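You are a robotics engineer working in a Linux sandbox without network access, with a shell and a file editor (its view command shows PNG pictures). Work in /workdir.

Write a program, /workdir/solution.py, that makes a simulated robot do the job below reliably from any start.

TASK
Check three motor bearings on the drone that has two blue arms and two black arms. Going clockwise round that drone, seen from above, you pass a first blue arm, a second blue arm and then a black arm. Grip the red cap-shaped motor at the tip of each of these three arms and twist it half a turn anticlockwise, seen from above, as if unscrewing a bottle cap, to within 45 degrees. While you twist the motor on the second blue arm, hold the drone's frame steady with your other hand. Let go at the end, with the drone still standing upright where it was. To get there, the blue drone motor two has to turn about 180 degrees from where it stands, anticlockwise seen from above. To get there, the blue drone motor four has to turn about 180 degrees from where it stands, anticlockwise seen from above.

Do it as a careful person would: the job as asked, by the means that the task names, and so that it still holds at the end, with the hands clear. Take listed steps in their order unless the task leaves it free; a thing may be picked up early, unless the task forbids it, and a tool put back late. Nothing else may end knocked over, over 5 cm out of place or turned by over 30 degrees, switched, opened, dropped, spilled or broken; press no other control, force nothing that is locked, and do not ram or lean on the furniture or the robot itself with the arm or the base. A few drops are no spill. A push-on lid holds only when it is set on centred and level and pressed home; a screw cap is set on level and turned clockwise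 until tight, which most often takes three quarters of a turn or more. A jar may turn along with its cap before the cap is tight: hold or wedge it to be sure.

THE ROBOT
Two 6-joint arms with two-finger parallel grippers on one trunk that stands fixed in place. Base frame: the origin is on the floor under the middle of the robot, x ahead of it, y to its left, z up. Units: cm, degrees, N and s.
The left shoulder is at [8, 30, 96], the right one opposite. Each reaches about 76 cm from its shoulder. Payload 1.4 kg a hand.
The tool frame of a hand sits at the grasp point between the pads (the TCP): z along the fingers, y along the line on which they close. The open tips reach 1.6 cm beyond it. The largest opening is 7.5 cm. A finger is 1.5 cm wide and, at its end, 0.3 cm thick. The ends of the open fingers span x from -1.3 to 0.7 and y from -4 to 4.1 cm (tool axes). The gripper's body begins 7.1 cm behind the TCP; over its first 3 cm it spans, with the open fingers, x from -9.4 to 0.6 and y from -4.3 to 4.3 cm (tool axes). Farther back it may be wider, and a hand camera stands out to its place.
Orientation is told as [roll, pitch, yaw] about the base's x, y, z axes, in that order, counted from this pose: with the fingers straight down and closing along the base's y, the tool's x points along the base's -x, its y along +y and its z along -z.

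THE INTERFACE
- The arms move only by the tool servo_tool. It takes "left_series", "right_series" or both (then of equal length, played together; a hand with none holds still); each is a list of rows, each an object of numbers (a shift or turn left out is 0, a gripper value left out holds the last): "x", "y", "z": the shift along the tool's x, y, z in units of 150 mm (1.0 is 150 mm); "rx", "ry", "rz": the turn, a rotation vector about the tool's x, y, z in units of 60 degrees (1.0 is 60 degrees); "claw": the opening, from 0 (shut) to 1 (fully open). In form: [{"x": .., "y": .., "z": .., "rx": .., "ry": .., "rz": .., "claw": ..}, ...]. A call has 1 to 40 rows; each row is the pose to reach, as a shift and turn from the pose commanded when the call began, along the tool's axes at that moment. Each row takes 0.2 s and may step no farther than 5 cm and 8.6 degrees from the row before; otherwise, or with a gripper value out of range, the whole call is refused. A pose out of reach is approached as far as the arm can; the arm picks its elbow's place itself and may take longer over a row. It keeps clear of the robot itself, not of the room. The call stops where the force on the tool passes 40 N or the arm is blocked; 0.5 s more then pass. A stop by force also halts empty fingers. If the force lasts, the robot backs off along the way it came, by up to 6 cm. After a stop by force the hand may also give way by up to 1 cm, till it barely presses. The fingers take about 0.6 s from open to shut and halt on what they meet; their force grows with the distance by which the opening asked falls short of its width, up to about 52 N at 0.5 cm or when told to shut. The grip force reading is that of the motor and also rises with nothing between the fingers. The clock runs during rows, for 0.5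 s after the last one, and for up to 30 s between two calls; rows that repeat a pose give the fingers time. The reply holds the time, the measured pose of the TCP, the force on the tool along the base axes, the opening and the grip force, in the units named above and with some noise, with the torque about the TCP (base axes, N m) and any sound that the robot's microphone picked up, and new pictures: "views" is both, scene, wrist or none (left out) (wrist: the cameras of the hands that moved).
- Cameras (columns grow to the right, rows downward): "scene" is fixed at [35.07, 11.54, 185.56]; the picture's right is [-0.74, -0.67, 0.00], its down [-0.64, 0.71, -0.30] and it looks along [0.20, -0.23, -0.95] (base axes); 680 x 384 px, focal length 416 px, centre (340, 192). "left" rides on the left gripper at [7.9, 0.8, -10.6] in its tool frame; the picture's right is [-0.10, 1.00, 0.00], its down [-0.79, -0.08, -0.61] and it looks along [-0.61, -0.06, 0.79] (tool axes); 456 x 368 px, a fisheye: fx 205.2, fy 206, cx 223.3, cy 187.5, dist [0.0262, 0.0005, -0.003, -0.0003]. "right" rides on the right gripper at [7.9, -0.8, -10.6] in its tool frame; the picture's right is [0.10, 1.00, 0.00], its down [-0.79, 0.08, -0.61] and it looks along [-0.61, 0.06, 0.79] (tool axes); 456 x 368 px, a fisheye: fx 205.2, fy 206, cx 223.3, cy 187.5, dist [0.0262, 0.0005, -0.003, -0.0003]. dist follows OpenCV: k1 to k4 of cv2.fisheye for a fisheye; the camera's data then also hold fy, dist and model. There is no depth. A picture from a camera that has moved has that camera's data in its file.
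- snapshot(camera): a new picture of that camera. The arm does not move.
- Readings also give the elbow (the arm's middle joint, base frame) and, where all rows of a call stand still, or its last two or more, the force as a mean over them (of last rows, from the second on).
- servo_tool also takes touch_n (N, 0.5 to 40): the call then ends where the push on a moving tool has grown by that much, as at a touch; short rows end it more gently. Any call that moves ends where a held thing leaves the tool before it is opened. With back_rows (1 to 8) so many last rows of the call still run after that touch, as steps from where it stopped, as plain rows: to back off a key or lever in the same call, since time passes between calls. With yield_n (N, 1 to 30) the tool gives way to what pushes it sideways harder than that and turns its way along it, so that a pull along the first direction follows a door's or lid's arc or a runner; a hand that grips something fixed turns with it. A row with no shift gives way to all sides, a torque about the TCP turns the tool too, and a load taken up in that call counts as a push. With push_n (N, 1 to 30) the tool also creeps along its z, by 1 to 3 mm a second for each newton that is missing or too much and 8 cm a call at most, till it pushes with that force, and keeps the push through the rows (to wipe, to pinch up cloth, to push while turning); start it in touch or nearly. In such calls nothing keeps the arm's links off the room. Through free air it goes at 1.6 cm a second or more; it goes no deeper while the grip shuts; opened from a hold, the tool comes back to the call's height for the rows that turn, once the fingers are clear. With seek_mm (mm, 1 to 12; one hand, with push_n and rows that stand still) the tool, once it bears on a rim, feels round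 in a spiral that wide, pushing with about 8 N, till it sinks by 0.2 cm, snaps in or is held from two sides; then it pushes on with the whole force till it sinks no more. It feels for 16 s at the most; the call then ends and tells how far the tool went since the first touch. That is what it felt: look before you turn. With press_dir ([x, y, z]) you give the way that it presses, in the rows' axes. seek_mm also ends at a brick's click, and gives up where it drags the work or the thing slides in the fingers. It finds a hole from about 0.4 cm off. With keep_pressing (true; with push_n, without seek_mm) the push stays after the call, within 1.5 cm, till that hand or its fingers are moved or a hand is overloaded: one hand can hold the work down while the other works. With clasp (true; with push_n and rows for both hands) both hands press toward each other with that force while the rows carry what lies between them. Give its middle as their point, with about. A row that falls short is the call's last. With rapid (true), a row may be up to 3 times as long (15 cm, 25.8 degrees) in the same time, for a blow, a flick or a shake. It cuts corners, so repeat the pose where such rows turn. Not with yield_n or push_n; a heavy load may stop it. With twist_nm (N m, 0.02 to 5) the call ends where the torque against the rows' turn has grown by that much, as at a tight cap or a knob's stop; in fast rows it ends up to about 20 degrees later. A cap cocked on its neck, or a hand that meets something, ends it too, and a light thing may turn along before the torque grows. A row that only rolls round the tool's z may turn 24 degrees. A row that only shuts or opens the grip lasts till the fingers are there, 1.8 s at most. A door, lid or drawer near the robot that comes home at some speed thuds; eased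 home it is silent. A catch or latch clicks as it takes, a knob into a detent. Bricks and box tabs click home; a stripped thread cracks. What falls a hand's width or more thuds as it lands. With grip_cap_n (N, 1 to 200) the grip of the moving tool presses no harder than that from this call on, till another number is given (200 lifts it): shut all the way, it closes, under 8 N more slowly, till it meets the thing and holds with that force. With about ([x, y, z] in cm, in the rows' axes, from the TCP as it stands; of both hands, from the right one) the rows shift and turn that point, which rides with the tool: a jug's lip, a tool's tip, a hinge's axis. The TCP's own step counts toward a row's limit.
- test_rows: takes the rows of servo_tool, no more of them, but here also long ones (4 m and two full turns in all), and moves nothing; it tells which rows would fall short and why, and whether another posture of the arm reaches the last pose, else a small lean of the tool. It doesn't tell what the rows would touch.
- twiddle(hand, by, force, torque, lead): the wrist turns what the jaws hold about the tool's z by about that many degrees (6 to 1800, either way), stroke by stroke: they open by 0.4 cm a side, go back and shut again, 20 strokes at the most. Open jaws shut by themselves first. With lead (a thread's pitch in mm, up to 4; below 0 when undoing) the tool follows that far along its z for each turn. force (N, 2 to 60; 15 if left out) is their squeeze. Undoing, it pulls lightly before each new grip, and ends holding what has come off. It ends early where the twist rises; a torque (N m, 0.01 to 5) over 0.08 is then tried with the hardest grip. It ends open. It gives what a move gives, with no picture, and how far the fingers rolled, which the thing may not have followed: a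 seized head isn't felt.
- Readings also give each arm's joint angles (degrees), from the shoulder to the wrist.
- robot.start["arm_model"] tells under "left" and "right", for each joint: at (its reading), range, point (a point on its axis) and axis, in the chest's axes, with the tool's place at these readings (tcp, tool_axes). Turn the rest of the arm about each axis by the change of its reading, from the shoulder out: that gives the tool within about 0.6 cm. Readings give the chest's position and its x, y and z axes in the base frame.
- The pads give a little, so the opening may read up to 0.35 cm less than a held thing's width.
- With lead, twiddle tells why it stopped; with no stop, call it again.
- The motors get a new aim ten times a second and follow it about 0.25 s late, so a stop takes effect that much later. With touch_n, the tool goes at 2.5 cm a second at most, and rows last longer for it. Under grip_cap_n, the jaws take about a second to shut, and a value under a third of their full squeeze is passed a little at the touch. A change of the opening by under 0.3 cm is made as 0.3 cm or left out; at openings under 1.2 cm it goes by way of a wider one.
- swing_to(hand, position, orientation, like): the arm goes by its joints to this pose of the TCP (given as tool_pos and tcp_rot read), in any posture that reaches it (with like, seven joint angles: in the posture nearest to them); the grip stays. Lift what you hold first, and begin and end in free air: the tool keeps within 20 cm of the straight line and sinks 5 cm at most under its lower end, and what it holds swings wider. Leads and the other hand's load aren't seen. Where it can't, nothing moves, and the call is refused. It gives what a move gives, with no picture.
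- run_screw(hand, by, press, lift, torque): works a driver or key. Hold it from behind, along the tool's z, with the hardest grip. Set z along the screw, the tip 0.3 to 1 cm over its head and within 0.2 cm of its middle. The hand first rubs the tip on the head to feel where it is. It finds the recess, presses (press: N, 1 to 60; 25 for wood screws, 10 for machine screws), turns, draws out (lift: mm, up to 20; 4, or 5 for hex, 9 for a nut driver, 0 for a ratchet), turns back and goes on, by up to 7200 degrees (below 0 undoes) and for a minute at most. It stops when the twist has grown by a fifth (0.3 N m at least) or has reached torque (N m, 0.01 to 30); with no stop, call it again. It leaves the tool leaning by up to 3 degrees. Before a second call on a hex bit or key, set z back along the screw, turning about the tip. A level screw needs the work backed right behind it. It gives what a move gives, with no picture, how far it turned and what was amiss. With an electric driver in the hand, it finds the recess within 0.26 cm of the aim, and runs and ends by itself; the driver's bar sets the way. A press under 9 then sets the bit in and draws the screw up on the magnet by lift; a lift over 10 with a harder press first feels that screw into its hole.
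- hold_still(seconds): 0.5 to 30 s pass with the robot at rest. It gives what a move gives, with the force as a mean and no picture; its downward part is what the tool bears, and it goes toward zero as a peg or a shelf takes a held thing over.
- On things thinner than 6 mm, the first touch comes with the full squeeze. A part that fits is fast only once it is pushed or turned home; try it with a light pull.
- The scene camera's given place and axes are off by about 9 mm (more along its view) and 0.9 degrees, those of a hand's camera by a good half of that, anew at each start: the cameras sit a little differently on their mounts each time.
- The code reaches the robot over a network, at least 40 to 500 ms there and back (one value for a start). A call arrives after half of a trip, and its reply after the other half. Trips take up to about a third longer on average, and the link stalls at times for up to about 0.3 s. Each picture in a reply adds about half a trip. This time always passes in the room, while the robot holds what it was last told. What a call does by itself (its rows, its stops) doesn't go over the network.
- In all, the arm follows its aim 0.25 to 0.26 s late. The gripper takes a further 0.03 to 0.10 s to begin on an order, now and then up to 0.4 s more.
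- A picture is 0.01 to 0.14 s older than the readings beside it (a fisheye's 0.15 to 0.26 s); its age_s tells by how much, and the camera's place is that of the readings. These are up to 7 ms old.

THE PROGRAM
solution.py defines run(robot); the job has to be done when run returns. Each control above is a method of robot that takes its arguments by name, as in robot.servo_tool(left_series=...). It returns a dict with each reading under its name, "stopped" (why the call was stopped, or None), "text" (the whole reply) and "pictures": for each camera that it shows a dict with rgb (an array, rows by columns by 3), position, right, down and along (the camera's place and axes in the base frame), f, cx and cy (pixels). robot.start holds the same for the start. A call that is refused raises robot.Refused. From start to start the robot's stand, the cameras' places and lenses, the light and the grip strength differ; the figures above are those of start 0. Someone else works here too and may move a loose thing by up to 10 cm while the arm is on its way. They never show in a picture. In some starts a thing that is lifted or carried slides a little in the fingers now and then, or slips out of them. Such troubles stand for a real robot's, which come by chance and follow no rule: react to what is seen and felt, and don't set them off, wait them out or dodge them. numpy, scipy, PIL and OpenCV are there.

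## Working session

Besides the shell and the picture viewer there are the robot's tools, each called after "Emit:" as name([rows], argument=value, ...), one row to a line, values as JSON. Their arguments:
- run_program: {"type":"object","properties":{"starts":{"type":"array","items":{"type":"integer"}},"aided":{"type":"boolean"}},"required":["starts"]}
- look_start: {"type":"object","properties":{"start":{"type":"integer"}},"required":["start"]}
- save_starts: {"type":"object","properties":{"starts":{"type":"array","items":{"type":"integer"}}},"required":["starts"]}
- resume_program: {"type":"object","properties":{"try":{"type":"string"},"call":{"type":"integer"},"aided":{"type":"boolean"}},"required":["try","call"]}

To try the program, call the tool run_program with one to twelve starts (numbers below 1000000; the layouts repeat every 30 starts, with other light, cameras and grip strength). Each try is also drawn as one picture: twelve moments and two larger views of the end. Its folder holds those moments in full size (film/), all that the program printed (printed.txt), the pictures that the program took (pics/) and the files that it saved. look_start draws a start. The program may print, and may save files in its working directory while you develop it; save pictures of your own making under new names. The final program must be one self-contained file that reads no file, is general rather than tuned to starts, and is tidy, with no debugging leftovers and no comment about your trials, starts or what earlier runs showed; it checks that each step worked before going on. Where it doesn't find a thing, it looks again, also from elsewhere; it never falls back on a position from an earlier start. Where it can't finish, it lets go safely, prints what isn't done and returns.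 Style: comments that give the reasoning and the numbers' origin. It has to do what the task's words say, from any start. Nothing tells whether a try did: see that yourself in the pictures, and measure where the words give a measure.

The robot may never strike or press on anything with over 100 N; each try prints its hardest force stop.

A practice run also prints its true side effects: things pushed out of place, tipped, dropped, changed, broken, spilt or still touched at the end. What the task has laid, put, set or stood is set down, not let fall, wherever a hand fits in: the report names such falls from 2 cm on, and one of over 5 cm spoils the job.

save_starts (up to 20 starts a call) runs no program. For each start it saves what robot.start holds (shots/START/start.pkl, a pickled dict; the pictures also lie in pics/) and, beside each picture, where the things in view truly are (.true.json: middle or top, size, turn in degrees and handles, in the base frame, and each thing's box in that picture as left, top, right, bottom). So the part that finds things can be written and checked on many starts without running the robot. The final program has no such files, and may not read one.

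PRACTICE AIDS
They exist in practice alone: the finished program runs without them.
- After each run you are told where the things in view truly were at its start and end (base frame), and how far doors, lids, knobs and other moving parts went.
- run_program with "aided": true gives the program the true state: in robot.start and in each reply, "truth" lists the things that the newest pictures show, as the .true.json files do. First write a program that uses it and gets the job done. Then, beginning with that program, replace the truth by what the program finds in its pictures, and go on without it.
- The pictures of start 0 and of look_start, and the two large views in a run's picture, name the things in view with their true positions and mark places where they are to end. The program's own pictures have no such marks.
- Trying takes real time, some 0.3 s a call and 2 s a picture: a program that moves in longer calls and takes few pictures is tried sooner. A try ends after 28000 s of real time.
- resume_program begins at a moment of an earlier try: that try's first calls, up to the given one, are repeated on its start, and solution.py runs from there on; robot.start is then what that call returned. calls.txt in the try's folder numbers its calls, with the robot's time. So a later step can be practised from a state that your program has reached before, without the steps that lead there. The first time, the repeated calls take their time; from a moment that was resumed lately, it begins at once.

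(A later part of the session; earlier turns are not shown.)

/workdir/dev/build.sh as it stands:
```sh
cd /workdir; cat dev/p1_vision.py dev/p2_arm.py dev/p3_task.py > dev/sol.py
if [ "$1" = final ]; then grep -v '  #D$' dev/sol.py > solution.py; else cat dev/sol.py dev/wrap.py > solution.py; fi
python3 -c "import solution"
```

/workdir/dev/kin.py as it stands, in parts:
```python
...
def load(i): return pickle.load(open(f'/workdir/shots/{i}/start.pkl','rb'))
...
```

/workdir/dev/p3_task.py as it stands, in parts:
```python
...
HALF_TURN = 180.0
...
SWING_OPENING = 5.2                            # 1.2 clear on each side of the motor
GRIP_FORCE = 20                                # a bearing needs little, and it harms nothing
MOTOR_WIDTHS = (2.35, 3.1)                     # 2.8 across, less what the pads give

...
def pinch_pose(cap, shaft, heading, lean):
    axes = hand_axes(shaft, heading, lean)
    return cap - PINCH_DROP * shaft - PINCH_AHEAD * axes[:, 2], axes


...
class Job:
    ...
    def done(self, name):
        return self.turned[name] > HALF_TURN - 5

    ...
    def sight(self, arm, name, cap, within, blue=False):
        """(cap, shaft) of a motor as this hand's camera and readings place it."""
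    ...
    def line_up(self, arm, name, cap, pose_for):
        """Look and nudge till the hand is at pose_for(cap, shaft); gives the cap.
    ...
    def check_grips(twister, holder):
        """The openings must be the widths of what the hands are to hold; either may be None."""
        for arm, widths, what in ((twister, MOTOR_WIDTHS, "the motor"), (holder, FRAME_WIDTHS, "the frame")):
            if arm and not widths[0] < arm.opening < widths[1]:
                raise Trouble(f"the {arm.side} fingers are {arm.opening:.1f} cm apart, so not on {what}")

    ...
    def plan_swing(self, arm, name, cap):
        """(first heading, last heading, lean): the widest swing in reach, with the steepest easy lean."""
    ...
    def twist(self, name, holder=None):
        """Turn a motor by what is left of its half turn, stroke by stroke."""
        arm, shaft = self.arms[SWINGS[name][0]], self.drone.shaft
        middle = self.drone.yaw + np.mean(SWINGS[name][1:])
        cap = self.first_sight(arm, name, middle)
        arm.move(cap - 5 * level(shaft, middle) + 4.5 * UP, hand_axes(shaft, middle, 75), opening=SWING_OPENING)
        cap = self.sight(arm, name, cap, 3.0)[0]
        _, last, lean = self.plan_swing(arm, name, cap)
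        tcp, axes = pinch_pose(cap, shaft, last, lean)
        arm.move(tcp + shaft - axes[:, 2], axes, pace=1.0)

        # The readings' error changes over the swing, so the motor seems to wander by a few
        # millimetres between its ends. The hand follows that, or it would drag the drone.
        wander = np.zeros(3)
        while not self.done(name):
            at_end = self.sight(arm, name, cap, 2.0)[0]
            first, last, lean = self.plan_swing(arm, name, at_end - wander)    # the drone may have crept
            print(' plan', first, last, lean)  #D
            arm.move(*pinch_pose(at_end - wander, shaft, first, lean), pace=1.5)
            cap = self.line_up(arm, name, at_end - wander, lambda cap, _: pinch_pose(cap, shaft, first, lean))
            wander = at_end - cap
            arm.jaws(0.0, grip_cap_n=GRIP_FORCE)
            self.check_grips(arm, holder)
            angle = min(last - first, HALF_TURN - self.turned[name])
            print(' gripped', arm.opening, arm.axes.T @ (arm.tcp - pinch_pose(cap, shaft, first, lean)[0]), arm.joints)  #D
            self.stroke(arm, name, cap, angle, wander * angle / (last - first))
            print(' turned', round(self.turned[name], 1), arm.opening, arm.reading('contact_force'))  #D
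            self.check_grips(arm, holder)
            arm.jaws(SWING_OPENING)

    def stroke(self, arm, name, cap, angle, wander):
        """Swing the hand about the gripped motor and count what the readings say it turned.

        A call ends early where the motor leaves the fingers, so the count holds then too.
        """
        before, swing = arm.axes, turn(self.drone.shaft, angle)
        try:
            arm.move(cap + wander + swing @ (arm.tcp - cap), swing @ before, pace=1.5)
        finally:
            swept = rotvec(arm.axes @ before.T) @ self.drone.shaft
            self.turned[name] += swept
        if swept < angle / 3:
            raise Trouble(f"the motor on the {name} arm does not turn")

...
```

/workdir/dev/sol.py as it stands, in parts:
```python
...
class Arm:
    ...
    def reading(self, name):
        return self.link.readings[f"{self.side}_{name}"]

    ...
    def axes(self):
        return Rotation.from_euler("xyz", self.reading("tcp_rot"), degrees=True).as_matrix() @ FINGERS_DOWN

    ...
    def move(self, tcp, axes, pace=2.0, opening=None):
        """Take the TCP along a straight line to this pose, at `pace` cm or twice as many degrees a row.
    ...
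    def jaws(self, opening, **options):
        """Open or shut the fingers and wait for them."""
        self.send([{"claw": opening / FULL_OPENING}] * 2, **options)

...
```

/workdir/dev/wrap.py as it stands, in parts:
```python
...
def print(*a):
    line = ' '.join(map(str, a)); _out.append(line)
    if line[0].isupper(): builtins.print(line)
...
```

```bash
cd /workdir; cat > dev/an5.py <<'E'
import pickle,sys,numpy as np
np.set_printoptions(precision=2,suppress=True,linewidth=200)
for run in sys.argv[2:]:
    log=pickle.load(open(run+'/log.pkl','rb'))
    print(run); last=None
    for i,(n,k,r) in enumerate(log):
        for t in r.get('truth') or []:
            if t['name']==f'blue drone motor {sys.argv[1]}':
                now=(t['centre'],t['now'])
                if now!=last: print('  ',i,now,'w',r.get('right_gripper_width'),r.get('left_gripper_width'))
                last=now
E
python3 dev/an5.py four runs/022_start3004 runs/022_start8; sed -n 1,75p runs/022_start3004/debug.txt
```

```text
runs/022_start3004
   0 ([77.7, -21.4, 92.7], -0.0) w 7.5 7.5
   16 ([77.7, -21.4, 92.7], -1.0) w 2.6 7.5
   17 ([78.0, -21.4, 92.7], 28.9) w 2.6 7.5
   18 ([78.0, -21.4, 92.7], 29.0) w 5.2 7.5
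   24 ([78.1, -21.3, 92.7], 28.6) w 2.67 7.5
   25 ([78.5, -21.3, 92.7], 57.7) w 2.67 7.5
   32 ([78.6, -21.2, 92.7], 57.3) w 2.65 7.5
   33 ([78.8, -21.2, 92.7], 81.9) w 2.65 7.5
   34 ([78.8, -21.2, 92.7], 82.0) w 5.25 7.5
   40 ([78.8, -21.1, 92.7], 80.9) w 2.62 7.5
   41 ([79.0, -21.1, 92.7], 105.7) w 2.62 7.5
   48 ([79.1, -21.0, 92.7], 103.5) w 2.7 7.5
   49 ([79.1, -21.0, 92.7], 124.3) w 2.7 7.5
   50 ([79.1, -21.0, 92.7], 124.4) w 5.2 7.5
   56 ([79.1, -21.0, 92.7], 123.4) w 2.65 7.5
   57 ([79.1, -21.0, 92.7], 143.8) w 2.65 7.5
   70 ([79.1, -21.0, 92.7], 143.5) w 2.65 7.5
   71 ([79.7, -21.1, 92.7], 156.8) w 2.65 7.5
   72 ([79.7, -21.1, 92.7], 156.9) w 5.15 7.5
   76 ([79.7, -21.1, 92.7], 156.8) w 2.65 7.5
   77 ([79.8, -21.1, 92.7], 171.4) w 2.65 7.5
   112 ([79.9, -21.1, 92.7], 171.4) w 2.58 1.52
   113 ([79.7, -21.2, 92.6], 171.4) w 2.58 1.52
   116 ([79.6, -21.2, 92.7], 171.4) w 5.17 1.52
   123 ([79.4, -21.3, 92.7], 171.4) w 2.6 1.52
   130 ([79.3, -21.3, 92.7], 171.4) w 2.6 1.52
   131 ([79.1, -21.4, 92.7], 171.4) w 2.6 1.5
   154 ([79.0, -21.4, 92.7], 171.4) w 7.5 2.73
   160 ([79.0, -21.5, 92.7], 171.4) w 7.5 2.8
   168 ([78.9, -21.5, 92.7], 171.4) w 7.5 2.8
runs/022_start8
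   0 ([77.7, -21.4, 92.7], -0.0) w 7.49 7.49
   18 ([77.8, -21.3, 92.7], -2.6) w 2.7 7.49
   19 ([78.0, -21.3, 92.7], 26.8) w 2.68 7.49
   28 ([78.1, -21.3, 92.7], 25.7) w 2.68 7.49
   29 ([78.1, -21.3, 92.7], 55.5) w 2.65 7.49
   34 ([78.1, -21.3, 92.7], 55.1) w 2.7 7.49
   35 ([78.2, -21.3, 92.7], 85.1) w 2.68 7.49
   36 ([78.2, -21.3, 92.7], 85.3) w 5.2 7.49
   40 ([78.3, -21.2, 92.7], 81.7) w 2.68 7.49
   41 ([78.4, -21.2, 92.7], 111.4) w 2.68 7.49
   48 ([78.5, -21.1, 92.7], 107.3) w 2.73 7.49
   49 ([78.5, -21.2, 92.7], 136.9) w 2.7 7.49
   50 ([78.5, -21.2, 92.7], 137.0) w 5.2 7.49
   56 ([78.5, -21.1, 92.7], 134.5) w 2.68 7.49
   57 ([78.5, -21.2, 92.7], 164.5) w 2.68 7.49
   77 ([78.4, -21.1, 92.7], 164.5) w 7.46 1.46
   91 ([78.4, -21.2, 92.7], 164.5) w 2.65 1.46
   101 ([78.3, -21.3, 92.7], 164.5) w 2.68 1.46
   104 ([78.3, -21.2, 92.7], 164.5) w 5.17 1.46
   108 ([78.2, -21.2, 92.7], 164.5) w 2.68 1.46
   130 ([78.1, -21.2, 92.7], 164.5) w 7.49 2.73
   137 ([78.2, -21.3, 92.7], 164.5) w 7.49 2.73
   138 ([78.1, -21.2, 92.7], 164.5) w 7.49 2.73
   145 ([78.0, -21.2, 92.7], 164.5) w 7.49 2.76
   154 ([77.9, -21.2, 92.7], 164.5) w 7.49 2.68
      TRUE 1 ([69.4, -2.8, 88.0], -90.0, 0) [-0.0, 0.0, -0.0]
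calib left [-0.27  0.12  0.46]
calib right [ 1.34 -0.12 -0.6 ]
 drone Drone(hub=array([67.75, -2.2 , 89.6 ]), yaw=np.float64(0.83037753477754))
  sight first blue [ 79.62 -21.39  93.04] [ 3.25 -0.51  1.19] in tool [ 1.95  0.79 16.3 ]
  sight first blue [ 78.72 -21.8   93.59] [-0.9  -0.41  0.55] in tool [2.7  0.05 5.15]
  sight first blue [ 78.75 -21.45  94.  ] [0.03 0.35 0.4 ] in tool [0.52 0.32 1.12]
 plan -21.16962246522246 8.83037753477754 85
  sight first blue [ 78.47 -21.51  93.96] [-0.29 -0.06 -0.04] in tool [ 0.03 -0.1  -0.12]
  sight first blue [ 78.38 -21.5   93.91] [-0.08  0.01 -0.05] in tool [ 0.06 -0.08 -0.22]
      TRUE 16 ([69.4, -2.8, 88.0], -90.0, 0) [0.0, 0.0, -1.0]
 gripped 2.6 [-0.1   0.01  0.37] [ 14.7  72.9  42.2 -23.1 126.8  -4.4]
      TRUE 17 ([69.5, -2.9, 88.0], -89.0, 0) [0.0, 0.0, 28.9]
 turned 30.2 2.6 [4.0, 0.3, -1.3]
      TRUE 18 ([69.5, -2.9, 88.0], -89.0, 0) [0.0, 0.0, 29.0]
  sight first blue [ 79.33 -21.3   94.49] [0.94 0.2  0.58] in tool [-0.71  0.01  0.34]
 plan -21.16962246522246 8.83037753477754 85
  sight first blue [ 78.88 -21.4   94.01] [-0.08 -0.04 -0.39] in tool [0.43 0.01 0.15]
  sight first blue [ 78.82 -21.38  93.98] [-0.05  0.03 -0.04] in tool [-0.62  0.05  0.21]
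      TRUE 24 ([69.5, -2.8, 88.0], -89.0, 0) [0.0, 0.0, 28.6]
 gripped 2.67 [ 0.42 -0.08 -0.07] [ 14.8  73.3  42.1 -23.1 126.9  -4.2]
      TRUE 25 ([69.7, -2.9, 88.0], -88.0, 0) [-0.0, 0.0, 57.7]
 turned 60.4 2.67 [-3.3, 0.3, -3.0]
  sight first blue [ 79.81 -21.14  94.5 ] [0.99 0.23 0.52] in tool [-1.15  0.02  0.67]
 plan -16.16962246522246 8.83037753477754 85
  sight first blue [ 79.33 -21.32  94.04] [ 0.02 -0.11  0.05] in tool [ 0.44 -0.08  0.29]
  sight first blue [ 79.56 -21.47  94.25] [ 0.23 -0.15  0.21] in tool [-0.35  0.07  0.37]
      TRUE 32 ([69.7, -2.9, 88.0], -88.0, 0) [0.0, 0.0, 57.3]
 gripped 2.65 [ 0.26  0.06 -0.25] [ 13.6  72.   43.5 -22.9 120.5  -4.6]
      TRUE 33 ([69.7, -3.0, 88.0], -88.0, 0) [0.0, 0.0, 81.9]
 turned 85.5 2.65 [4.2, 0.8, -1.5]
      TRUE 34 ([69.7, -3.0, 88.0], -88.0, 0) [0.0, 0.0, 82.0]
  sight first blue [ 79.9  -21.17  94.3 ] [0.33 0.3  0.05] in tool [-0.7   0.02  0.51]
 plan -16.16962246522246 8.83037753477754 85
  sight first blue [ 79.74 -21.25  94.19] [0.09 0.25 0.15] in tool [0.14 0.23 0.32]
  sight first blue [ 79.73 -21.21  94.26] [-0.01  0.04  0.07] in tool [0.11 0.03 0.26]
      TRUE 40 ([69.7, -2.9, 88.0], -87.0, 0) [0.0, 0.0, 80.9]
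 gripped 2.62 [-0.39  0.   -0.08] [ 13.3  72.2  42.  -22.1 119.   -4.2]
      TRUE 41 ([69.7, -3.0, 88.0], -87.0, 0) [0.0, 0.0, 105.7]
 turned 110.5 2.62 [7.8, 0.7, -2.6]
  sight first blue [ 79.99 -21.15  94.18] [ 0.26  0.06 -0.09] in tool [0.26 0.06 0.22]
 plan -11.16962246522246 8.83037753477754 85
  sight first blue [ 80.06 -21.05  94.23] [0.24 0.14 0.09] in tool [-0.53  0.11  0.61]
  sight first blue [ 80.1  -21.07  94.28] [ 0.04 -0.02  0.05] in tool [-0.59 -0.1   0.61]
      TRUE 48 ([69.7, -2.9, 88.0], -87.0, 0) [0.0, 0.0, 103.5]
 gripped 2.7 [ 0.34  0.08 -0.41] [ 12.4  70.4  45.7 -22.6 113.5  -4.5]
      TRUE 49 ([69.7, -2.9, 88.0], -87.0, 0) [0.0, 0.0, 124.3]
 turned 130.6 2.7 [11.8, 1.4, -1.5]
      TRUE 50 ([69.7, -2.9, 88.0], -87.0, 0) [0.0, 0.0, 124.4]
  sight first blue [ 80.03 -20.94  94.08] [-0.08  0.14 -0.2 ] in tool [-0.41  0.09  0.47]
 plan -11.16962246522246 8.83037753477754 85
  sight first blue [ 80.14 -20.98  94.25] [ 0.   -0.12  0.07] in tool [-0.15  0.15  0.43]
  sight first blue [ 80.13 -20.97  94.28] [-0.01  0.01  0.03] in tool [-0.28 -0.08  0.37]
      TRUE 56 ([69.7, -2.9, 88.0], -87.0, 0) [0.0, 0.0, 123.4]
 gripped 2.65 [ 0.16 -0.01 -0.15] [ 12.4  71.7  42.4 -20.3 113.9  -4.5]
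      TRUE 57 ([69.7, -2.9, 88.0], -87.0, 0) [0.0, 0.0, 143.8]
 turned 150.7 2.65 [-3.2, -1.1, -0.4]
  sight first blue [ 80.67 -20.86  94.61] [0.54 0.11 0.33] in tool [-1.08  0.    0.85]
 plan -6.16962246522246 8.83037753477754 85
      TRUE 60 ([69.7, -2.9, 88.0], -87.0, 0) [0.0, 0.0, 143.8, -17.3]
  sight first blue [ 80.03 -20.93  94.13] [-0.74 -0.03 -0.67] in tool [ 0.6  -0.09 -0.37]
      TRUE 62 ([69.7, -2.9, 88.0], -87.0, 0) [0.0, 0.0, 143.8]
  sight first blue [ 79.62 -20.89  94.  ] [-0.41  0.03 -0.13] in tool [-1.59 -0.13 -0.26]
  sight first blue [ 80.31 -20.84  94.44] [0.69 0.05 0.44] in tool [-0.1  -0.06  0.91]
      TRUE 66 ([69.7, -2.9, 88.0], -87.0, 0) [0.0, 0.0, 143.8, -17.3]
  sight first blue [ 79.95 -21.24  93.98] [-0.36 -0.4  -0.46] in tool [ 1.77 -0.16 -0.11]
      TRUE 68 ([69.7, -2.9, 88.0], -87.0, 0) [0.0, 0.0, 143.8]
  sight first blue [ 80.05 -21.24  94.14] [ 0.1  -0.    0.16] in tool [-0.64 -0.14  0.25]
      TRUE 70 ([69.7, -2.9, 88.0], -87.0, 0) [0.0, 0.0, 143.5]
 gripped 2.65 [ 0.36 -0.09 -0.02] [ 10.8  69.6  47.9 -24.2 107.5  -5.3]
      TRUE 71 ([70.0, -3.2, 88.0], -85.0, 0) [0.0, 0.0, 156.8]
 turned 165.7 2.65 [2.2, -0.7, -0.4]
      TRUE 72 ([69.9, -3.2, 88.0], -85.0, 0) [0.0, 0.0, 156.9]
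  sight first blue [ 80.98 -20.85  94.44] [0.93 0.39 0.31] in tool [-0.98  0.11  0.54]
 plan -11.16962246522246 8.83037753477754 85
```

```bash
cd /workdir; cp dev/p3_task.py dev/p3_before_creep.txt; python3 - <<'E'
p='dev/p3_task.py'; s=open(p).read()
old=s[s.index("        # The readings' error changes over the swing"):s.index("    def stroke(")]
new='''        # The readings' error changes over the swing, so the motor seems to wander by a few
        # millimetres between its ends. The hand follows that, or it would drag the drone.
        # What it drags all the same, the next stroke takes back, so that it does not add up.
        wander, home = np.zeros(3), None
        while not self.done(name):
            at_end = self.sight(arm, name, cap, 2.0)[0]
            home = at_end if home is None else home
            homeward = np.clip((home - at_end) * [1, 1, 0], -MOST_TAKEN_BACK, MOST_TAKEN_BACK)
            first, last, lean = self.plan_swing(arm, name, at_end - wander)
            print(' plan', first, last, lean, homeward)  #D
            arm.move(*pinch_pose(at_end - wander, shaft, first, lean), pace=1.5)
            cap = self.line_up(arm, name, at_end - wander, lambda cap, _: pinch_pose(cap, shaft, first, lean))
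            wander = at_end - cap
            arm.jaws(0.0, grip_cap_n=GRIP_FORCE)
            self.check_grips(arm, holder)
            angle = min(last - first, HALF_TURN - self.turned[name])
            print(' gripped', arm.opening, arm.axes.T @ (arm.tcp - pinch_pose(cap, shaft, first, lean)[0]), arm.joints)  #D
            self.stroke(arm, name, cap, angle, (wander + homeward) * angle / (last - first))
            print(' turned', round(self.turned[name], 1), arm.opening, arm.reading('contact_force'))  #D
            self.check_grips(arm, holder)
            arm.jaws(SWING_OPENING)

'''
s=s.replace(old,new)
s=s.replace('''MOTOR_WIDTHS = (2.35, 3.1) ''','''MOST_TAKEN_BACK = 0.5                          # of the drone's creep, in a stroke; about a sighting's error
MOTOR_WIDTHS = (2.35, 3.1) ''')
s=s.replace("def stroke(self, arm, name, cap, angle, wander):","def stroke(self, arm, name, cap, angle, shift):").replace("arm.move(cap + wander + swing @","arm.move(cap + shift + swing @")
open(p,'w').write(s)
E
sh dev/build.sh; sed -i "s/\[l.split()\[-1\] for l in txt.split('\\\\n') if l.startswith(' plan')\]/[l.split()[3] for l in txt.split('\\\\n') if l.startswith(' plan')]/" dev/an4.py; echo $((222226%30)) $((777777%30)) $((3004%30))
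```

```text
16 27 4
```

Emit:
run_program(starts=[3004,222226,777777,8,13], aided=true)

```text
start 3004: the program ran to its end; ended at 274 s after 165 calls; force stops 0; side effects: none; picture: runs/023_start3004/film.png
truly, at the start (base frame, cm): blue-armed drone middle [69.4, -2.8, 88.0], turned -90.0 degrees; blue drone motor one middle [46.7, -10.1, 90.8], turned to -0.0 degrees (shut 0.0, open 360.0); blue drone motor two middle [61.0, 16.2, 88.2], turned to 0.0 degrees (shut 0.0, open 360.0); blue drone motor four middle [77.7, -21.4, 92.7], turned to -0.0 degrees (shut 0.0, open 360.0); long usb cable middle [59.8, 33.1, 77.9]; two-pin plug middle [60.0, -32.7, 76.7], turned -86.0 degrees; adapter cord middle [60.0, -24.4, 76.6]; small battery red lead middle [61.5, 31.4, 76.4]; small battery black lead middle [61.9, 31.3, 76.5]; short usb cable middle [62.8, 32.3, 77.5]; slim battery middle [61.6, 17.9, 77.7], turned 168.0 degrees; long cable small plug middle [55.0, 48.9, 76.3], turned 0.0 degrees; green-label battery middle [64.8, 25.2, 77.5], turned 168.0 degrees; short cable small plug middle [59.0, 45.9, 76.3], turned 0.0 degrees; grey battery plug middle [58.3, -12.6, 76.4], turned -177.0 degrees; big battery middle [64.5, 20.6, 77.8], turned 162.0 degrees
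truly, at the end (base frame, cm): blue-armed drone middle [69.3, -3.0, 88.0], turned -91.0 degrees; blue drone motor one middle [46.6, -9.9, 90.8], turned to 184.8 degrees (shut 0.0, open 360.0); blue drone motor two middle [61.3, 16.2, 88.2], turned to 183.3 degrees (shut 0.0, open 360.0); blue drone motor four middle [77.3, -21.7, 92.7], turned to 172.1 degrees (shut 0.0, open 360.0); long usb cable middle [59.8, 33.1, 77.9]; skid drone motor three middle [70.9, -28.2, 90.1], turned to 0.0 degrees (shut 0.0, open 360.0); short usb cable middle [62.8, 32.3, 77.5]; small battery red lead middle [61.5, 31.4, 76.4]; small battery black lead middle [61.9, 31.3, 76.5]; silver-nut propeller middle [69.4, 10.5, 92.2], turned -90.0 degrees; green-label battery middle [64.8, 25.2, 77.5], turned 168.0 degrees; slim battery middle [61.6, 17.9, 77.7], turned 168.0 degrees; two-pin plug middle [60.0, -32.7, 76.7], turned -86.0 degrees; black drone motor one middle [69.4, 10.5, 90.0], turned to -0.0 degrees (shut 0.0, open 360.0); big battery middle [64.5, 20.6, 77.8], turned 162.0 degrees; adapter cord middle [60.0, -24.4, 76.6]
truly, parts that move: blue drone motor one turns from 0 (shut) to 360 (open) degrees: -0 at the start, -0 to 184.8 on the way, 184.8 at the end; blue drone motor two turns from 0 (shut) to 360 (open) degrees: 0 at the start, -0.1 to 183.3 on the way, 183.3 at the end; blue drone motor four turns from 0 (shut) to 360 (open) degrees: -0 at the start, -1.6 to 172.1 on the way, 172.1 at the end; skid drone motor three turns from 0 (shut) to 360 (open) degrees: 0 at the start, 0 to 0 on the way, 0 at the end; black drone motor one turns from 0 (shut) to 360 (open) degrees: -0 at the start, -0 to -0 on the way, -0 at the end; skid drone motor one turns from 0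 (shut) to 360 (open) degrees: 0 at the start, 0 to 0 on the way, 0 at the end; black drone motor two turns from 0 (shut) to 360 (open) degrees: -0 at the start, -0 to -0 on the way, -0 at the end
Motor on the first blue arm: turned by 180 degrees.
Motor on the second blue arm: turned by 180 degrees.
Motor on the black arm: turned by 180 degrees.

start 222226: the program ran to its end; ended at 274 s after 167 calls; force stops 0; side effects: none; picture: runs/023_start222226/film.png
truly, at the start (base frame, cm): blue-armed drone middle [69.4, -2.8, 88.0], turned -90.0 degrees; blue drone motor one middle [46.7, -10.1, 90.8], turned to -0.0 degrees (shut 0.0, open 360.0); blue drone motor two middle [61.0, 16.2, 88.2], turned to 0.0 degrees (shut 0.0, open 360.0); blue drone motor four middle [77.7, -21.4, 92.7], turned to -0.0 degrees (shut 0.0, open 360.0); long usb cable middle [59.8, 33.1, 77.9]; two-pin plug middle [60.0, -32.7, 76.7], turned -86.0 degrees; adapter cord middle [60.0, -24.4, 76.6]; small battery red lead middle [61.5, 31.4, 76.4]; small battery black lead middle [61.9, 31.3, 76.5]; short usb cable middle [62.8, 32.3, 77.5]; long cable small plug middle [55.0, 48.9, 76.3], turned 0.0 degrees; slim battery middle [61.6, 17.9, 77.7], turned 168.0 degrees; short cable small plug middle [59.0, 45.9, 76.3], turned 0.0 degrees; green-label battery middle [64.8, 25.2, 77.5], turned 168.0 degrees; small battery plug middle [65.5, 32.8, 76.4], turned -96.0 degrees; grey battery plug middle [58.3, -12.6, 76.4], turned -177.0 degrees
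truly, at the end (base frame, cm): blue-armed drone middle [69.2, -3.0, 88.0], turned -91.0 degrees; blue drone motor one middle [46.4, -10.0, 90.8], turned to 181.1 degrees (shut 0.0, open 360.0); blue drone motor two middle [61.1, 16.1, 88.2], turned to 182.1 degrees (shut 0.0, open 360.0); blue drone motor four middle [77.2, -21.7, 92.7], turned to 167.3 degrees (shut 0.0, open 360.0); skid drone motor three middle [70.9, -28.2, 90.1], turned to 0.0 degrees (shut 0.0, open 360.0); long usb cable middle [59.8, 33.1, 77.9]; short usb cable middle [62.8, 32.3, 77.5]; small battery red lead middle [61.5, 31.4, 76.4]; small battery black lead middle [61.9, 31.3, 76.5]; silver-nut propeller middle [69.4, 10.5, 92.2], turned -90.0 degrees; black drone motor one middle [69.4, 10.5, 90.0], turned to -0.0 degrees (shut 0.0, open 360.0); green-label battery middle [64.8, 25.2, 77.5], turned 168.0 degrees; slim battery middle [61.6, 17.9, 77.7], turned 168.0 degrees; two-pin plug middle [60.0, -32.7, 76.7], turned -86.0 degrees; big battery middle [64.5, 20.6, 77.8], turned 162.0 degrees; adapter cord middle [60.0, -24.4, 76.6]
truly, parts that move: blue drone motor one turns from 0 (shut) to 360 (open) degrees: -0 at the start, -0 to 181.1 on the way, 181.1 at the end; blue drone motor two turns from 0 (shut) to 360 (open) degrees: 0 at the start, -0.2 to 182.1 on the way, 182.1 at the end; blue drone motor four turns from 0 (shut) to 360 (open) degrees: -0 at the start, -2.4 to 167.3 on the way, 167.3 at the end; skid drone motor three turns from 0 (shut) to 360 (open) degrees: 0 at the start, 0 to 0 on the way, 0 at the end; black drone motor one turns from 0 (shut) to 360 (open) degrees: -0 at the start, -0 to -0 on the way, -0 at the end; skid drone motor one turns from 0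 (shut) to 360 (open) degrees: 0 at the start, 0 to 0 on the way, 0 at the end; black drone motor two turns from 0 (shut) to 360 (open) degrees: -0 at the start, -0 to -0 on the way, -0 at the end
Motor on the first blue arm: turned by 180 degrees.
Motor on the second blue arm: turned by 180 degrees.
Motor on the black arm: turned by 179 degrees.

start 777777: the program ran to its end; ended at 273 s after 157 calls; force stops 0; side effects: none; picture: runs/023_start777777/film.png
truly, at the start (base frame, cm): blue-armed drone middle [64.4, -2.8, 88.0], turned -90.0 degrees; blue drone motor one middle [41.7, -10.1, 90.8], turned to -0.0 degrees (shut 0.0, open 360.0); blue drone motor two middle [56.0, 16.2, 88.2], turned to 0.0 degrees (shut 0.0, open 360.0); blue drone motor four middle [72.7, -21.4, 92.7], turned to -0.0 degrees (shut 0.0, open 360.0); long usb cable middle [54.8, 33.1, 77.9]; two-pin plug middle [55.0, -32.7, 76.7], turned -86.0 degrees; adapter cord middle [55.0, -24.4, 76.6]; small battery red lead middle [56.5, 31.4, 76.4]; small battery black lead middle [56.9, 31.3, 76.5]; short usb cable middle [57.8, 32.3, 77.5]; slim battery middle [56.6, 17.9, 77.7], turned 168.0 degrees; green-label battery middle [59.8, 25.2, 77.5], turned 168.0 degrees; small battery plug middle [60.5, 32.8, 76.4], turned -96.0 degrees; big battery middle [59.5, 20.6, 77.8], turned 162.0 degrees; small battery middle [61.7, 28.7, 77.0], turned 174.0 degrees; short cable small plug middle [54.0, 45.9, 76.3], turned 0.0 degrees
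truly, at the end (base frame, cm): blue-armed drone middle [64.0, -3.2, 88.0], turned -91.0 degrees; blue drone motor one middle [41.2, -10.2, 90.8], turned to 188.6 degrees (shut 0.0, open 360.0); blue drone motor two middle [55.9, 15.9, 88.2], turned to 173.5 degrees (shut 0.0, open 360.0); blue drone motor four middle [71.9, -22.0, 92.7], turned to 170.8 degrees (shut 0.0, open 360.0); skid drone motor three middle [65.9, -28.3, 90.1], turned to 0.0 degrees (shut 0.0, open 360.0); long usb cable middle [54.8, 33.1, 77.9]; silver-nut propeller middle [64.4, 10.5, 92.2], turned -90.0 degrees; black drone motor one middle [64.4, 10.5, 90.0], turned to -0.0 degrees (shut 0.0, open 360.0); short usb cable middle [57.8, 32.3, 77.5]; two-pin plug middle [55.0, -32.7, 76.7], turned -86.0 degrees; small battery red lead middle [56.5, 31.4, 76.4]; small battery black lead middle [56.9, 31.3, 76.5]; adapter cord middle [55.0, -24.4, 76.6]; green-label battery middle [59.8, 25.2, 77.5], turned 168.0 degrees; slim battery middle [56.6, 17.9, 77.7], turned 168.0 degrees; big battery middle [59.5, 20.6, 77.8], turned 162.0 degrees
truly, parts that move: blue drone motor one turns from 0 (shut) to 360 (open) degrees: -0 at the start, -0 to 188.6 on the way, 188.6 at the end; blue drone motor two turns from 0 (shut) to 360 (open) degrees: 0 at the start, -0.9 to 173.5 on the way, 173.5 at the end; blue drone motor four turns from 0 (shut) to 360 (open) degrees: -0 at the start, -0.4 to 170.8 on the way, 170.8 at the end; skid drone motor three turns from 0 (shut) to 360 (open) degrees: 0 at the start, 0 to 0 on the way, 0 at the end; black drone motor one turns from 0 (shut) to 360 (open) degrees: -0 at the start, -0 to -0 on the way, -0 at the end; printer power key slides from 0 (shut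) to 2 (open) mm: -0 at the start, -0 to -0 on the way, -0 at the end; skid drone motor one turns from 0 (shut) to 360 (open) degrees: 0 at the start, 0 to 0 on the way, 0 at the end; black drone motor two turns from 0 (shut) to 360 (open) degrees: -0 at the start, -0 to -0 on the way, -0 at the end
Motor on the first blue arm: turned by 180 degrees.
Motor on the second blue arm: turned by 181 degrees.
Motor on the black arm: turned by 177 degrees.

start 8: the program ran to its end; ended at 260 s after 159 calls; force stops 0; side effects: none; picture: runs/023_start8/film.png
truly, at the start (base frame, cm): blue-armed drone middle [69.4, -2.8, 88.0], turned -90.0 degrees; blue drone motor one middle [46.7, -10.1, 90.8], turned to -0.0 degrees (shut 0.0, open 360.0); blue drone motor two middle [61.0, 16.2, 88.2], turned to 0.0 degrees (shut 0.0, open 360.0); blue drone motor four middle [77.7, -21.4, 92.7], turned to -0.0 degrees (shut 0.0, open 360.0); long usb cable middle [59.8, 33.1, 77.9]; two-pin plug middle [60.0, -32.7, 76.7], turned -86.0 degrees; adapter cord middle [60.0, -24.4, 76.6]; small battery red lead middle [61.5, 31.4, 76.4]; small battery black lead middle [61.9, 31.3, 76.5]; short usb cable middle [62.8, 32.3, 77.5]; slim battery middle [61.6, 17.9, 77.7], turned 168.0 degrees; long cable small plug middle [55.0, 48.9, 76.3], turned 0.0 degrees; green-label battery middle [64.8, 25.2, 77.5], turned 168.0 degrees; short cable small plug middle [59.0, 45.9, 76.3], turned 0.0 degrees; grey battery plug middle [58.3, -12.6, 76.4], turned -177.0 degrees; big battery middle [64.5, 20.6, 77.8], turned 162.0 degrees
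truly, at the end (base frame, cm): blue-armed drone middle [69.3, -2.6, 88.0], turned -90.0 degrees; blue drone motor one middle [46.6, -9.9, 90.8], turned to 181.4 degrees (shut 0.0, open 360.0); blue drone motor two middle [61.0, 16.4, 88.2], turned to 177.5 degrees (shut 0.0, open 360.0); blue drone motor four middle [77.5, -21.3, 92.7], turned to 164.7 degrees (shut 0.0, open 360.0); skid drone motor three middle [70.9, -28.2, 90.1], turned to 0.0 degrees (shut 0.0, open 360.0); long usb cable middle [59.8, 33.1, 77.9]; two-pin plug middle [60.0, -32.7, 76.7], turned -86.0 degrees; adapter cord middle [60.0, -24.4, 76.6]; short usb cable middle [62.8, 32.3, 77.5]; small battery red lead middle [61.5, 31.4, 76.4]; silver-nut propeller middle [69.4, 10.5, 92.2], turned -90.0 degrees; small battery black lead middle [61.9, 31.3, 76.5]; black drone motor one middle [69.4, 10.5, 90.0], turned to -0.0 degrees (shut 0.0, open 360.0); slim battery middle [61.6, 17.9, 77.7], turned 168.0 degrees; green-label battery middle [64.8, 25.2, 77.5], turned 168.0 degrees; big battery middle [64.5, 20.6, 77.8], turned 162.0 degrees
truly, parts that move: blue drone motor one turns from 0 (shut) to 360 (open) degrees: -0 at the start, -0 to 181.4 on the way, 181.4 at the end; blue drone motor two turns from 0 (shut) to 360 (open) degrees: 0 at the start, -1.4 to 177.5 on the way, 177.5 at the end; blue drone motor four turns from 0 (shut) to 360 (open) degrees: -0 at the start, -0.4 to 164.7 on the way, 164.7 at the end; skid drone motor three turns from 0 (shut) to 360 (open) degrees: 0 at the start, 0 to 0 on the way, 0 at the end; printer power key slides from 0 (shut) to 2 (open) mm: -0 at the start, -0 to -0 on the way, -0 at the end; black drone motor one turns from 0 (shut) to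 360 (open) degrees: -0 at the start, -0 to -0 on the way, -0 at the end; skid drone motor one turns from 0 (shut) to 360 (open) degrees: 0 at the start, 0 to 0 on the way, 0 at the end; black drone motor two turns from 0 (shut) to 360 (open) degrees: -0 at the start, -0 to -0 on the way, -0 at the end
Motor on the first blue arm: turned by 179 degrees.
Motor on the second blue arm: turned by 181 degrees.
Motor on the black arm: turned by 179 degrees.

start 13: the program ran to its end; ended at 245 s after 147 calls; force stops 0; side effects: none; picture: runs/023_start13/film.png
truly, at the start (base frame, cm): blue-armed drone middle [64.4, 2.2, 88.0], turned -90.0 degrees; blue drone motor one middle [41.7, -5.1, 90.8], turned to -0.0 degrees (shut 0.0, open 360.0); blue drone motor two middle [56.0, 21.2, 88.2], turned to 0.0 degrees (shut 0.0, open 360.0); blue drone motor four middle [72.7, -16.4, 92.7], turned to -0.0 degrees (shut 0.0, open 360.0); two-pin plug middle [55.0, -27.7, 76.7], turned -86.0 degrees; long usb cable middle [54.8, 38.1, 77.9]; slim battery middle [56.6, 22.9, 77.7], turned 168.0 degrees; small battery red lead middle [56.5, 36.4, 76.4]; small battery black lead middle [56.9, 36.3, 76.5]; adapter cord middle [55.0, -19.4, 76.6]; short usb cable middle [57.8, 37.3, 77.5]; big battery middle [59.5, 25.6, 77.8], turned 162.0 degrees; green-label battery middle [59.8, 30.2, 77.5], turned 168.0 degrees; blue battery middle [57.0, 19.4, 77.3], turned 176.0 degrees; small battery middle [61.7, 33.7, 77.0], turned 174.0 degrees; small battery plug middle [60.5, 37.8, 76.4], turned -96.0 degrees
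truly, at the end (base frame, cm): blue-armed drone middle [64.5, 2.3, 88.0], turned -90.0 degrees; blue drone motor one middle [41.8, -4.8, 90.8], turned to 184.3 degrees (shut 0.0, open 360.0); blue drone motor two middle [56.3, 21.4, 88.2], turned to 178.5 degrees (shut 0.0, open 360.0); blue drone motor four middle [72.7, -16.3, 92.7], turned to 169.0 degrees (shut 0.0, open 360.0); skid drone motor three middle [65.9, -23.2, 90.1], turned to 0.0 degrees (shut 0.0, open 360.0); silver-nut propeller middle [64.4, 15.5, 92.2], turned -90.0 degrees; black drone motor one middle [64.4, 15.5, 90.0], turned to -0.0 degrees (shut 0.0, open 360.0); two-pin plug middle [55.0, -27.7, 76.7], turned -86.0 degrees; long usb cable middle [54.8, 38.1, 77.9]; slim battery middle [56.6, 22.9, 77.7], turned 168.0 degrees; adapter cord middle [55.0, -19.4, 76.6]; big battery middle [59.5, 25.6, 77.8], turned 162.0 degrees; short usb cable middle [57.8, 37.3, 77.5]; green-label battery middle [59.8, 30.2, 77.5], turned 168.0 degrees; small battery red lead middle [56.5, 36.4, 76.4]; small battery black lead middle [56.9, 36.3, 76.5]
truly, parts that move: blue drone motor one turns from 0 (shut) to 360 (open) degrees: -0 at the start, -0 to 184.3 on the way, 184.3 at the end; blue drone motor two turns from 0 (shut) to 360 (open) degrees: 0 at the start, -0.2 to 178.5 on the way, 178.5 at the end; blue drone motor four turns from 0 (shut) to 360 (open) degrees: -0 at the start, -1 to 169 on the way, 169 at the end; skid drone motor three turns from 0 (shut) to 360 (open) degrees: 0 at the start, 0 to 0 on the way, 0 at the end; printer power key slides from 0 (shut) to 2 (open) mm: -0 at the start, -0 to -0 on the way, -0 at the end; black drone motor one turns from 0 (shut) to 360 (open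) degrees: -0 at the start, -0 to -0 on the way, -0 at the end; printer preheat key slides from 0 (shut) to 2 (open) mm: -0 at the start, -0 to -0 on the way, -0 at the end; skid drone motor one turns from 0 (shut) to 360 (open) degrees: 0 at the start, 0 to 0 on the way, 0 at the end
Motor on the first blue arm: turned by 180 degrees.
Motor on the second blue arm: turned by 180 degrees.
Motor on the black arm: turned by 180 degrees.
```

```bash
cd /workdir/dev; python3 an4.py ../runs/023_start*; cat > an6.py <<'E'
import pickle,sys,numpy as np
for run in sys.argv[1:]:
    log=pickle.load(open(run+'/log.pkl','rb')); first={}; far={}
    for n,k,r in log:
        for t in r.get('truth') or []:
            c=np.array(t['centre']); first.setdefault(t['name'],c)
            far[t['name']]=max(far.get(t['name'],0),np.linalg.norm(c-first[t['name']]))
    print(run,{k:round(float(v),1) for k,v in far.items() if v>0.15})
E
python3 an6.py ../runs/022_start* ../runs/023_start*; grep -c . ../runs/023_start*/printed.txt
```

```text
023_start13 lean ['74', '78', '78', '78', '78', '78', '70', '70', '70', '70', '70', '70', '70'] hold ['1.48'] w 2.72 2.8 up -0.27 0.47 elbow 53.9 dip -0.93 lat 0.5 F 12 tilt 0 []
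start222226 lean ['85', '85', '85', '85', '85', '85', '85', '70', '70', '70', '70', '70', '70', '70'] hold ['1.56'] w 2.64 2.81 up -0.3 0.3 elbow 42.7 dip -0.86 lat 0.29 F 18 tilt 0 []
3_start3004 lean ['85', '85', '85', '85', '85', '85', '85', '70', '70', '70', '70', '70', '70', '70'] hold ['1.57'] w 2.6 2.77 up -0.41 0.49 elbow 39.2 dip -1.05 lat 0.49 F 11 tilt 0 []
start777777 lean ['74', '74', '70', '74', '74', '74', '70', '70', '70', '70', '70', '70', '70'] hold ['1.48'] w 2.62 2.75 up -0.47 0.18 elbow 54.2 dip -0.94 lat 0.56 F 14 tilt 0 [(110, 'skid ', ([65.9, -28.3, 90.1], 0.0))]
/023_start8 lean ['85', '85', '85', '85', '85', '85', '70', '70', '70', '70', '70', '70', '70'] hold ['1.43'] w 2.65 2.73 up -0.41 0.49 elbow 43.5 dip -1.8 lat 0.72 F 13 tilt 0 []
../runs/022_start16 {'blue-armed drone': 0.4, 'blue drone motor one': 0.7, 'blue drone motor two': 0.6, 'blue drone motor four': 0.8}
../runs/022_start3004 {'blue-armed drone': 0.8, 'blue drone motor one': 2.7, 'blue drone motor two': 1.5, 'blue drone motor four': 2.2, 'silver-nut propeller': 0.4, 'black drone motor one': 0.4}
../runs/022_start8 {'blue-armed drone': 0.3, 'blue drone motor one': 0.9, 'blue drone motor two': 0.5, 'blue drone motor four': 0.9}
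../runs/023_start13 {'blue drone motor one': 0.5, 'blue drone motor two': 0.4, 'blue drone motor four': 0.4}
../runs/023_start222226 {'blue-armed drone': 0.4, 'blue drone motor one': 0.6, 'blue drone motor two': 0.4, 'blue drone motor four': 0.7}
../runs/023_start3004 {'blue-armed drone': 0.4, 'blue drone motor one': 0.6, 'blue drone motor two': 0.4, 'blue drone motor four': 0.6}
../runs/023_start777777 {'blue-armed drone': 0.6, 'blue drone motor one': 0.5, 'blue drone motor two': 0.4, 'blue drone motor four': 1.1}
../runs/023_start8 {'blue-armed drone': 0.2, 'blue drone motor one': 0.5, 'blue drone motor two': 0.2, 'blue drone motor four': 0.5}
../runs/023_start13/printed.txt:3
../runs/023_start222226/printed.txt:3
../runs/023_start3004/printed.txt:3
../runs/023_start777777/printed.txt:3
../runs/023_start8/printed.txt:3
```

```bash
cd /workdir; sh dev/build.sh final; cp solution.py dev/final_v3.py; diff dev/final_v2.py solution.py; awk 'length>120' solution.py; grep -n '#D\|truth\|open(' solution.py; python3 - <<'E'
import random
random.seed(7)
c=[random.randrange(100000,1000000) for _ in range(12)]
L=lambda s:(s%30)%4 if s%30<20 else 3
print(c,[L(s) for s in c])
c=[]
for want in (0,0,0,0,0,1,1,1,2,2,2,3):
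    while True:
        s=random.randrange(5000,1000000)
        if L(s)==want: c.append(s);break
random.shuffle(c); print(c,[L(s) for s in c])
E
```

```text
520,521c520,522
< # that holds the frame. Black: clear of a neighbour's propeller.
< SWINGS = {"first blue": ("right", -22, 8), "second blue": ("right", 10, 70), "black": ("left", 5, 50)}
---
> # that holds the frame. Black: a neighbour's propeller stands on one side, and on the
> # other the wrist's joints come into line.
> SWINGS = {"first blue": ("right", -22, 8), "second blue": ("right", 10, 70), "black": ("left", -3, 42)}
529a531
> MOST_TAKEN_BACK = 0.5                          # of the drone's creep, in a stroke; about a sighting's error
649,653c651,658
<         if np.linalg.norm(arm.tcp - self.lookouts[arm][0]) > 3:
<             on_its_side = abs(arm.axes[2, 1]) > 0.5    # then one finger is under the frame
<             back = -4 * unit(arm.axes[:, 2] * [1, 1, 0]) + (0 if on_its_side else 2.5) * UP
<             arm.move(arm.tcp + back, arm.axes, pace=1.5)
<             arm.move(*self.lookouts[arm])
---
>         place, axes = self.lookouts[arm]
>         if np.linalg.norm(arm.tcp - place) > 3:
>             back = arm.tcp - 4 * unit(arm.axes[:, 2] * [1, 1, 0])
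>             if abs(arm.axes[2, 1]) > 0.5:      # on its side, with one finger under the frame
>                 arm.move(back, arm.axes, pace=1.5)
>             else:                              # turning halfway home at once keeps the elbow bent
>                 arm.move(back + 2.5 * UP, arm.axes @ turn(rotvec(arm.axes.T @ axes), 0.5), pace=1.5)
>             arm.move(place, axes)
718c723,724
<         wander = np.zeros(3)
---
>         # What it drags all the same, the next stroke takes back, so that it does not add up.
>         wander, home = np.zeros(3), None
721c727,729
<             first, last, lean = self.plan_swing(arm, name, at_end - wander)    # the drone may have crept
---
>             home = at_end if home is None else home
>             homeward = np.clip((home - at_end) * [1, 1, 0], -MOST_TAKEN_BACK, MOST_TAKEN_BACK)
>             first, last, lean = self.plan_swing(arm, name, at_end - wander)
728c736
<             self.stroke(arm, name, cap, angle, wander * angle / (last - first))
---
>             self.stroke(arm, name, cap, angle, (wander + homeward) * angle / (last - first))
732c740
<     def stroke(self, arm, name, cap, angle, wander):
---
>     def stroke(self, arm, name, cap, angle, shift):
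739c747
<             arm.move(cap + wander + swing @ (arm.tcp - cap), swing @ before, pace=1.5)
---
>             arm.move(cap + shift + swing @ (arm.tcp - cap), swing @ before, pace=1.5)
[439563, 258176, 514002, 782554, 150631, 175954, 961168, 661913, 198702, 483452, 711097, 160816] [3, 3, 0, 0, 1, 0, 3, 3, 0, 2, 3, 0]
[806710, 613064, 643539, 571950, 603646, 103142, 260953, 995569, 78248, 582814, 46111, 619006] [2, 2, 1, 0, 0, 2, 1, 3, 0, 0, 1, 0]
```

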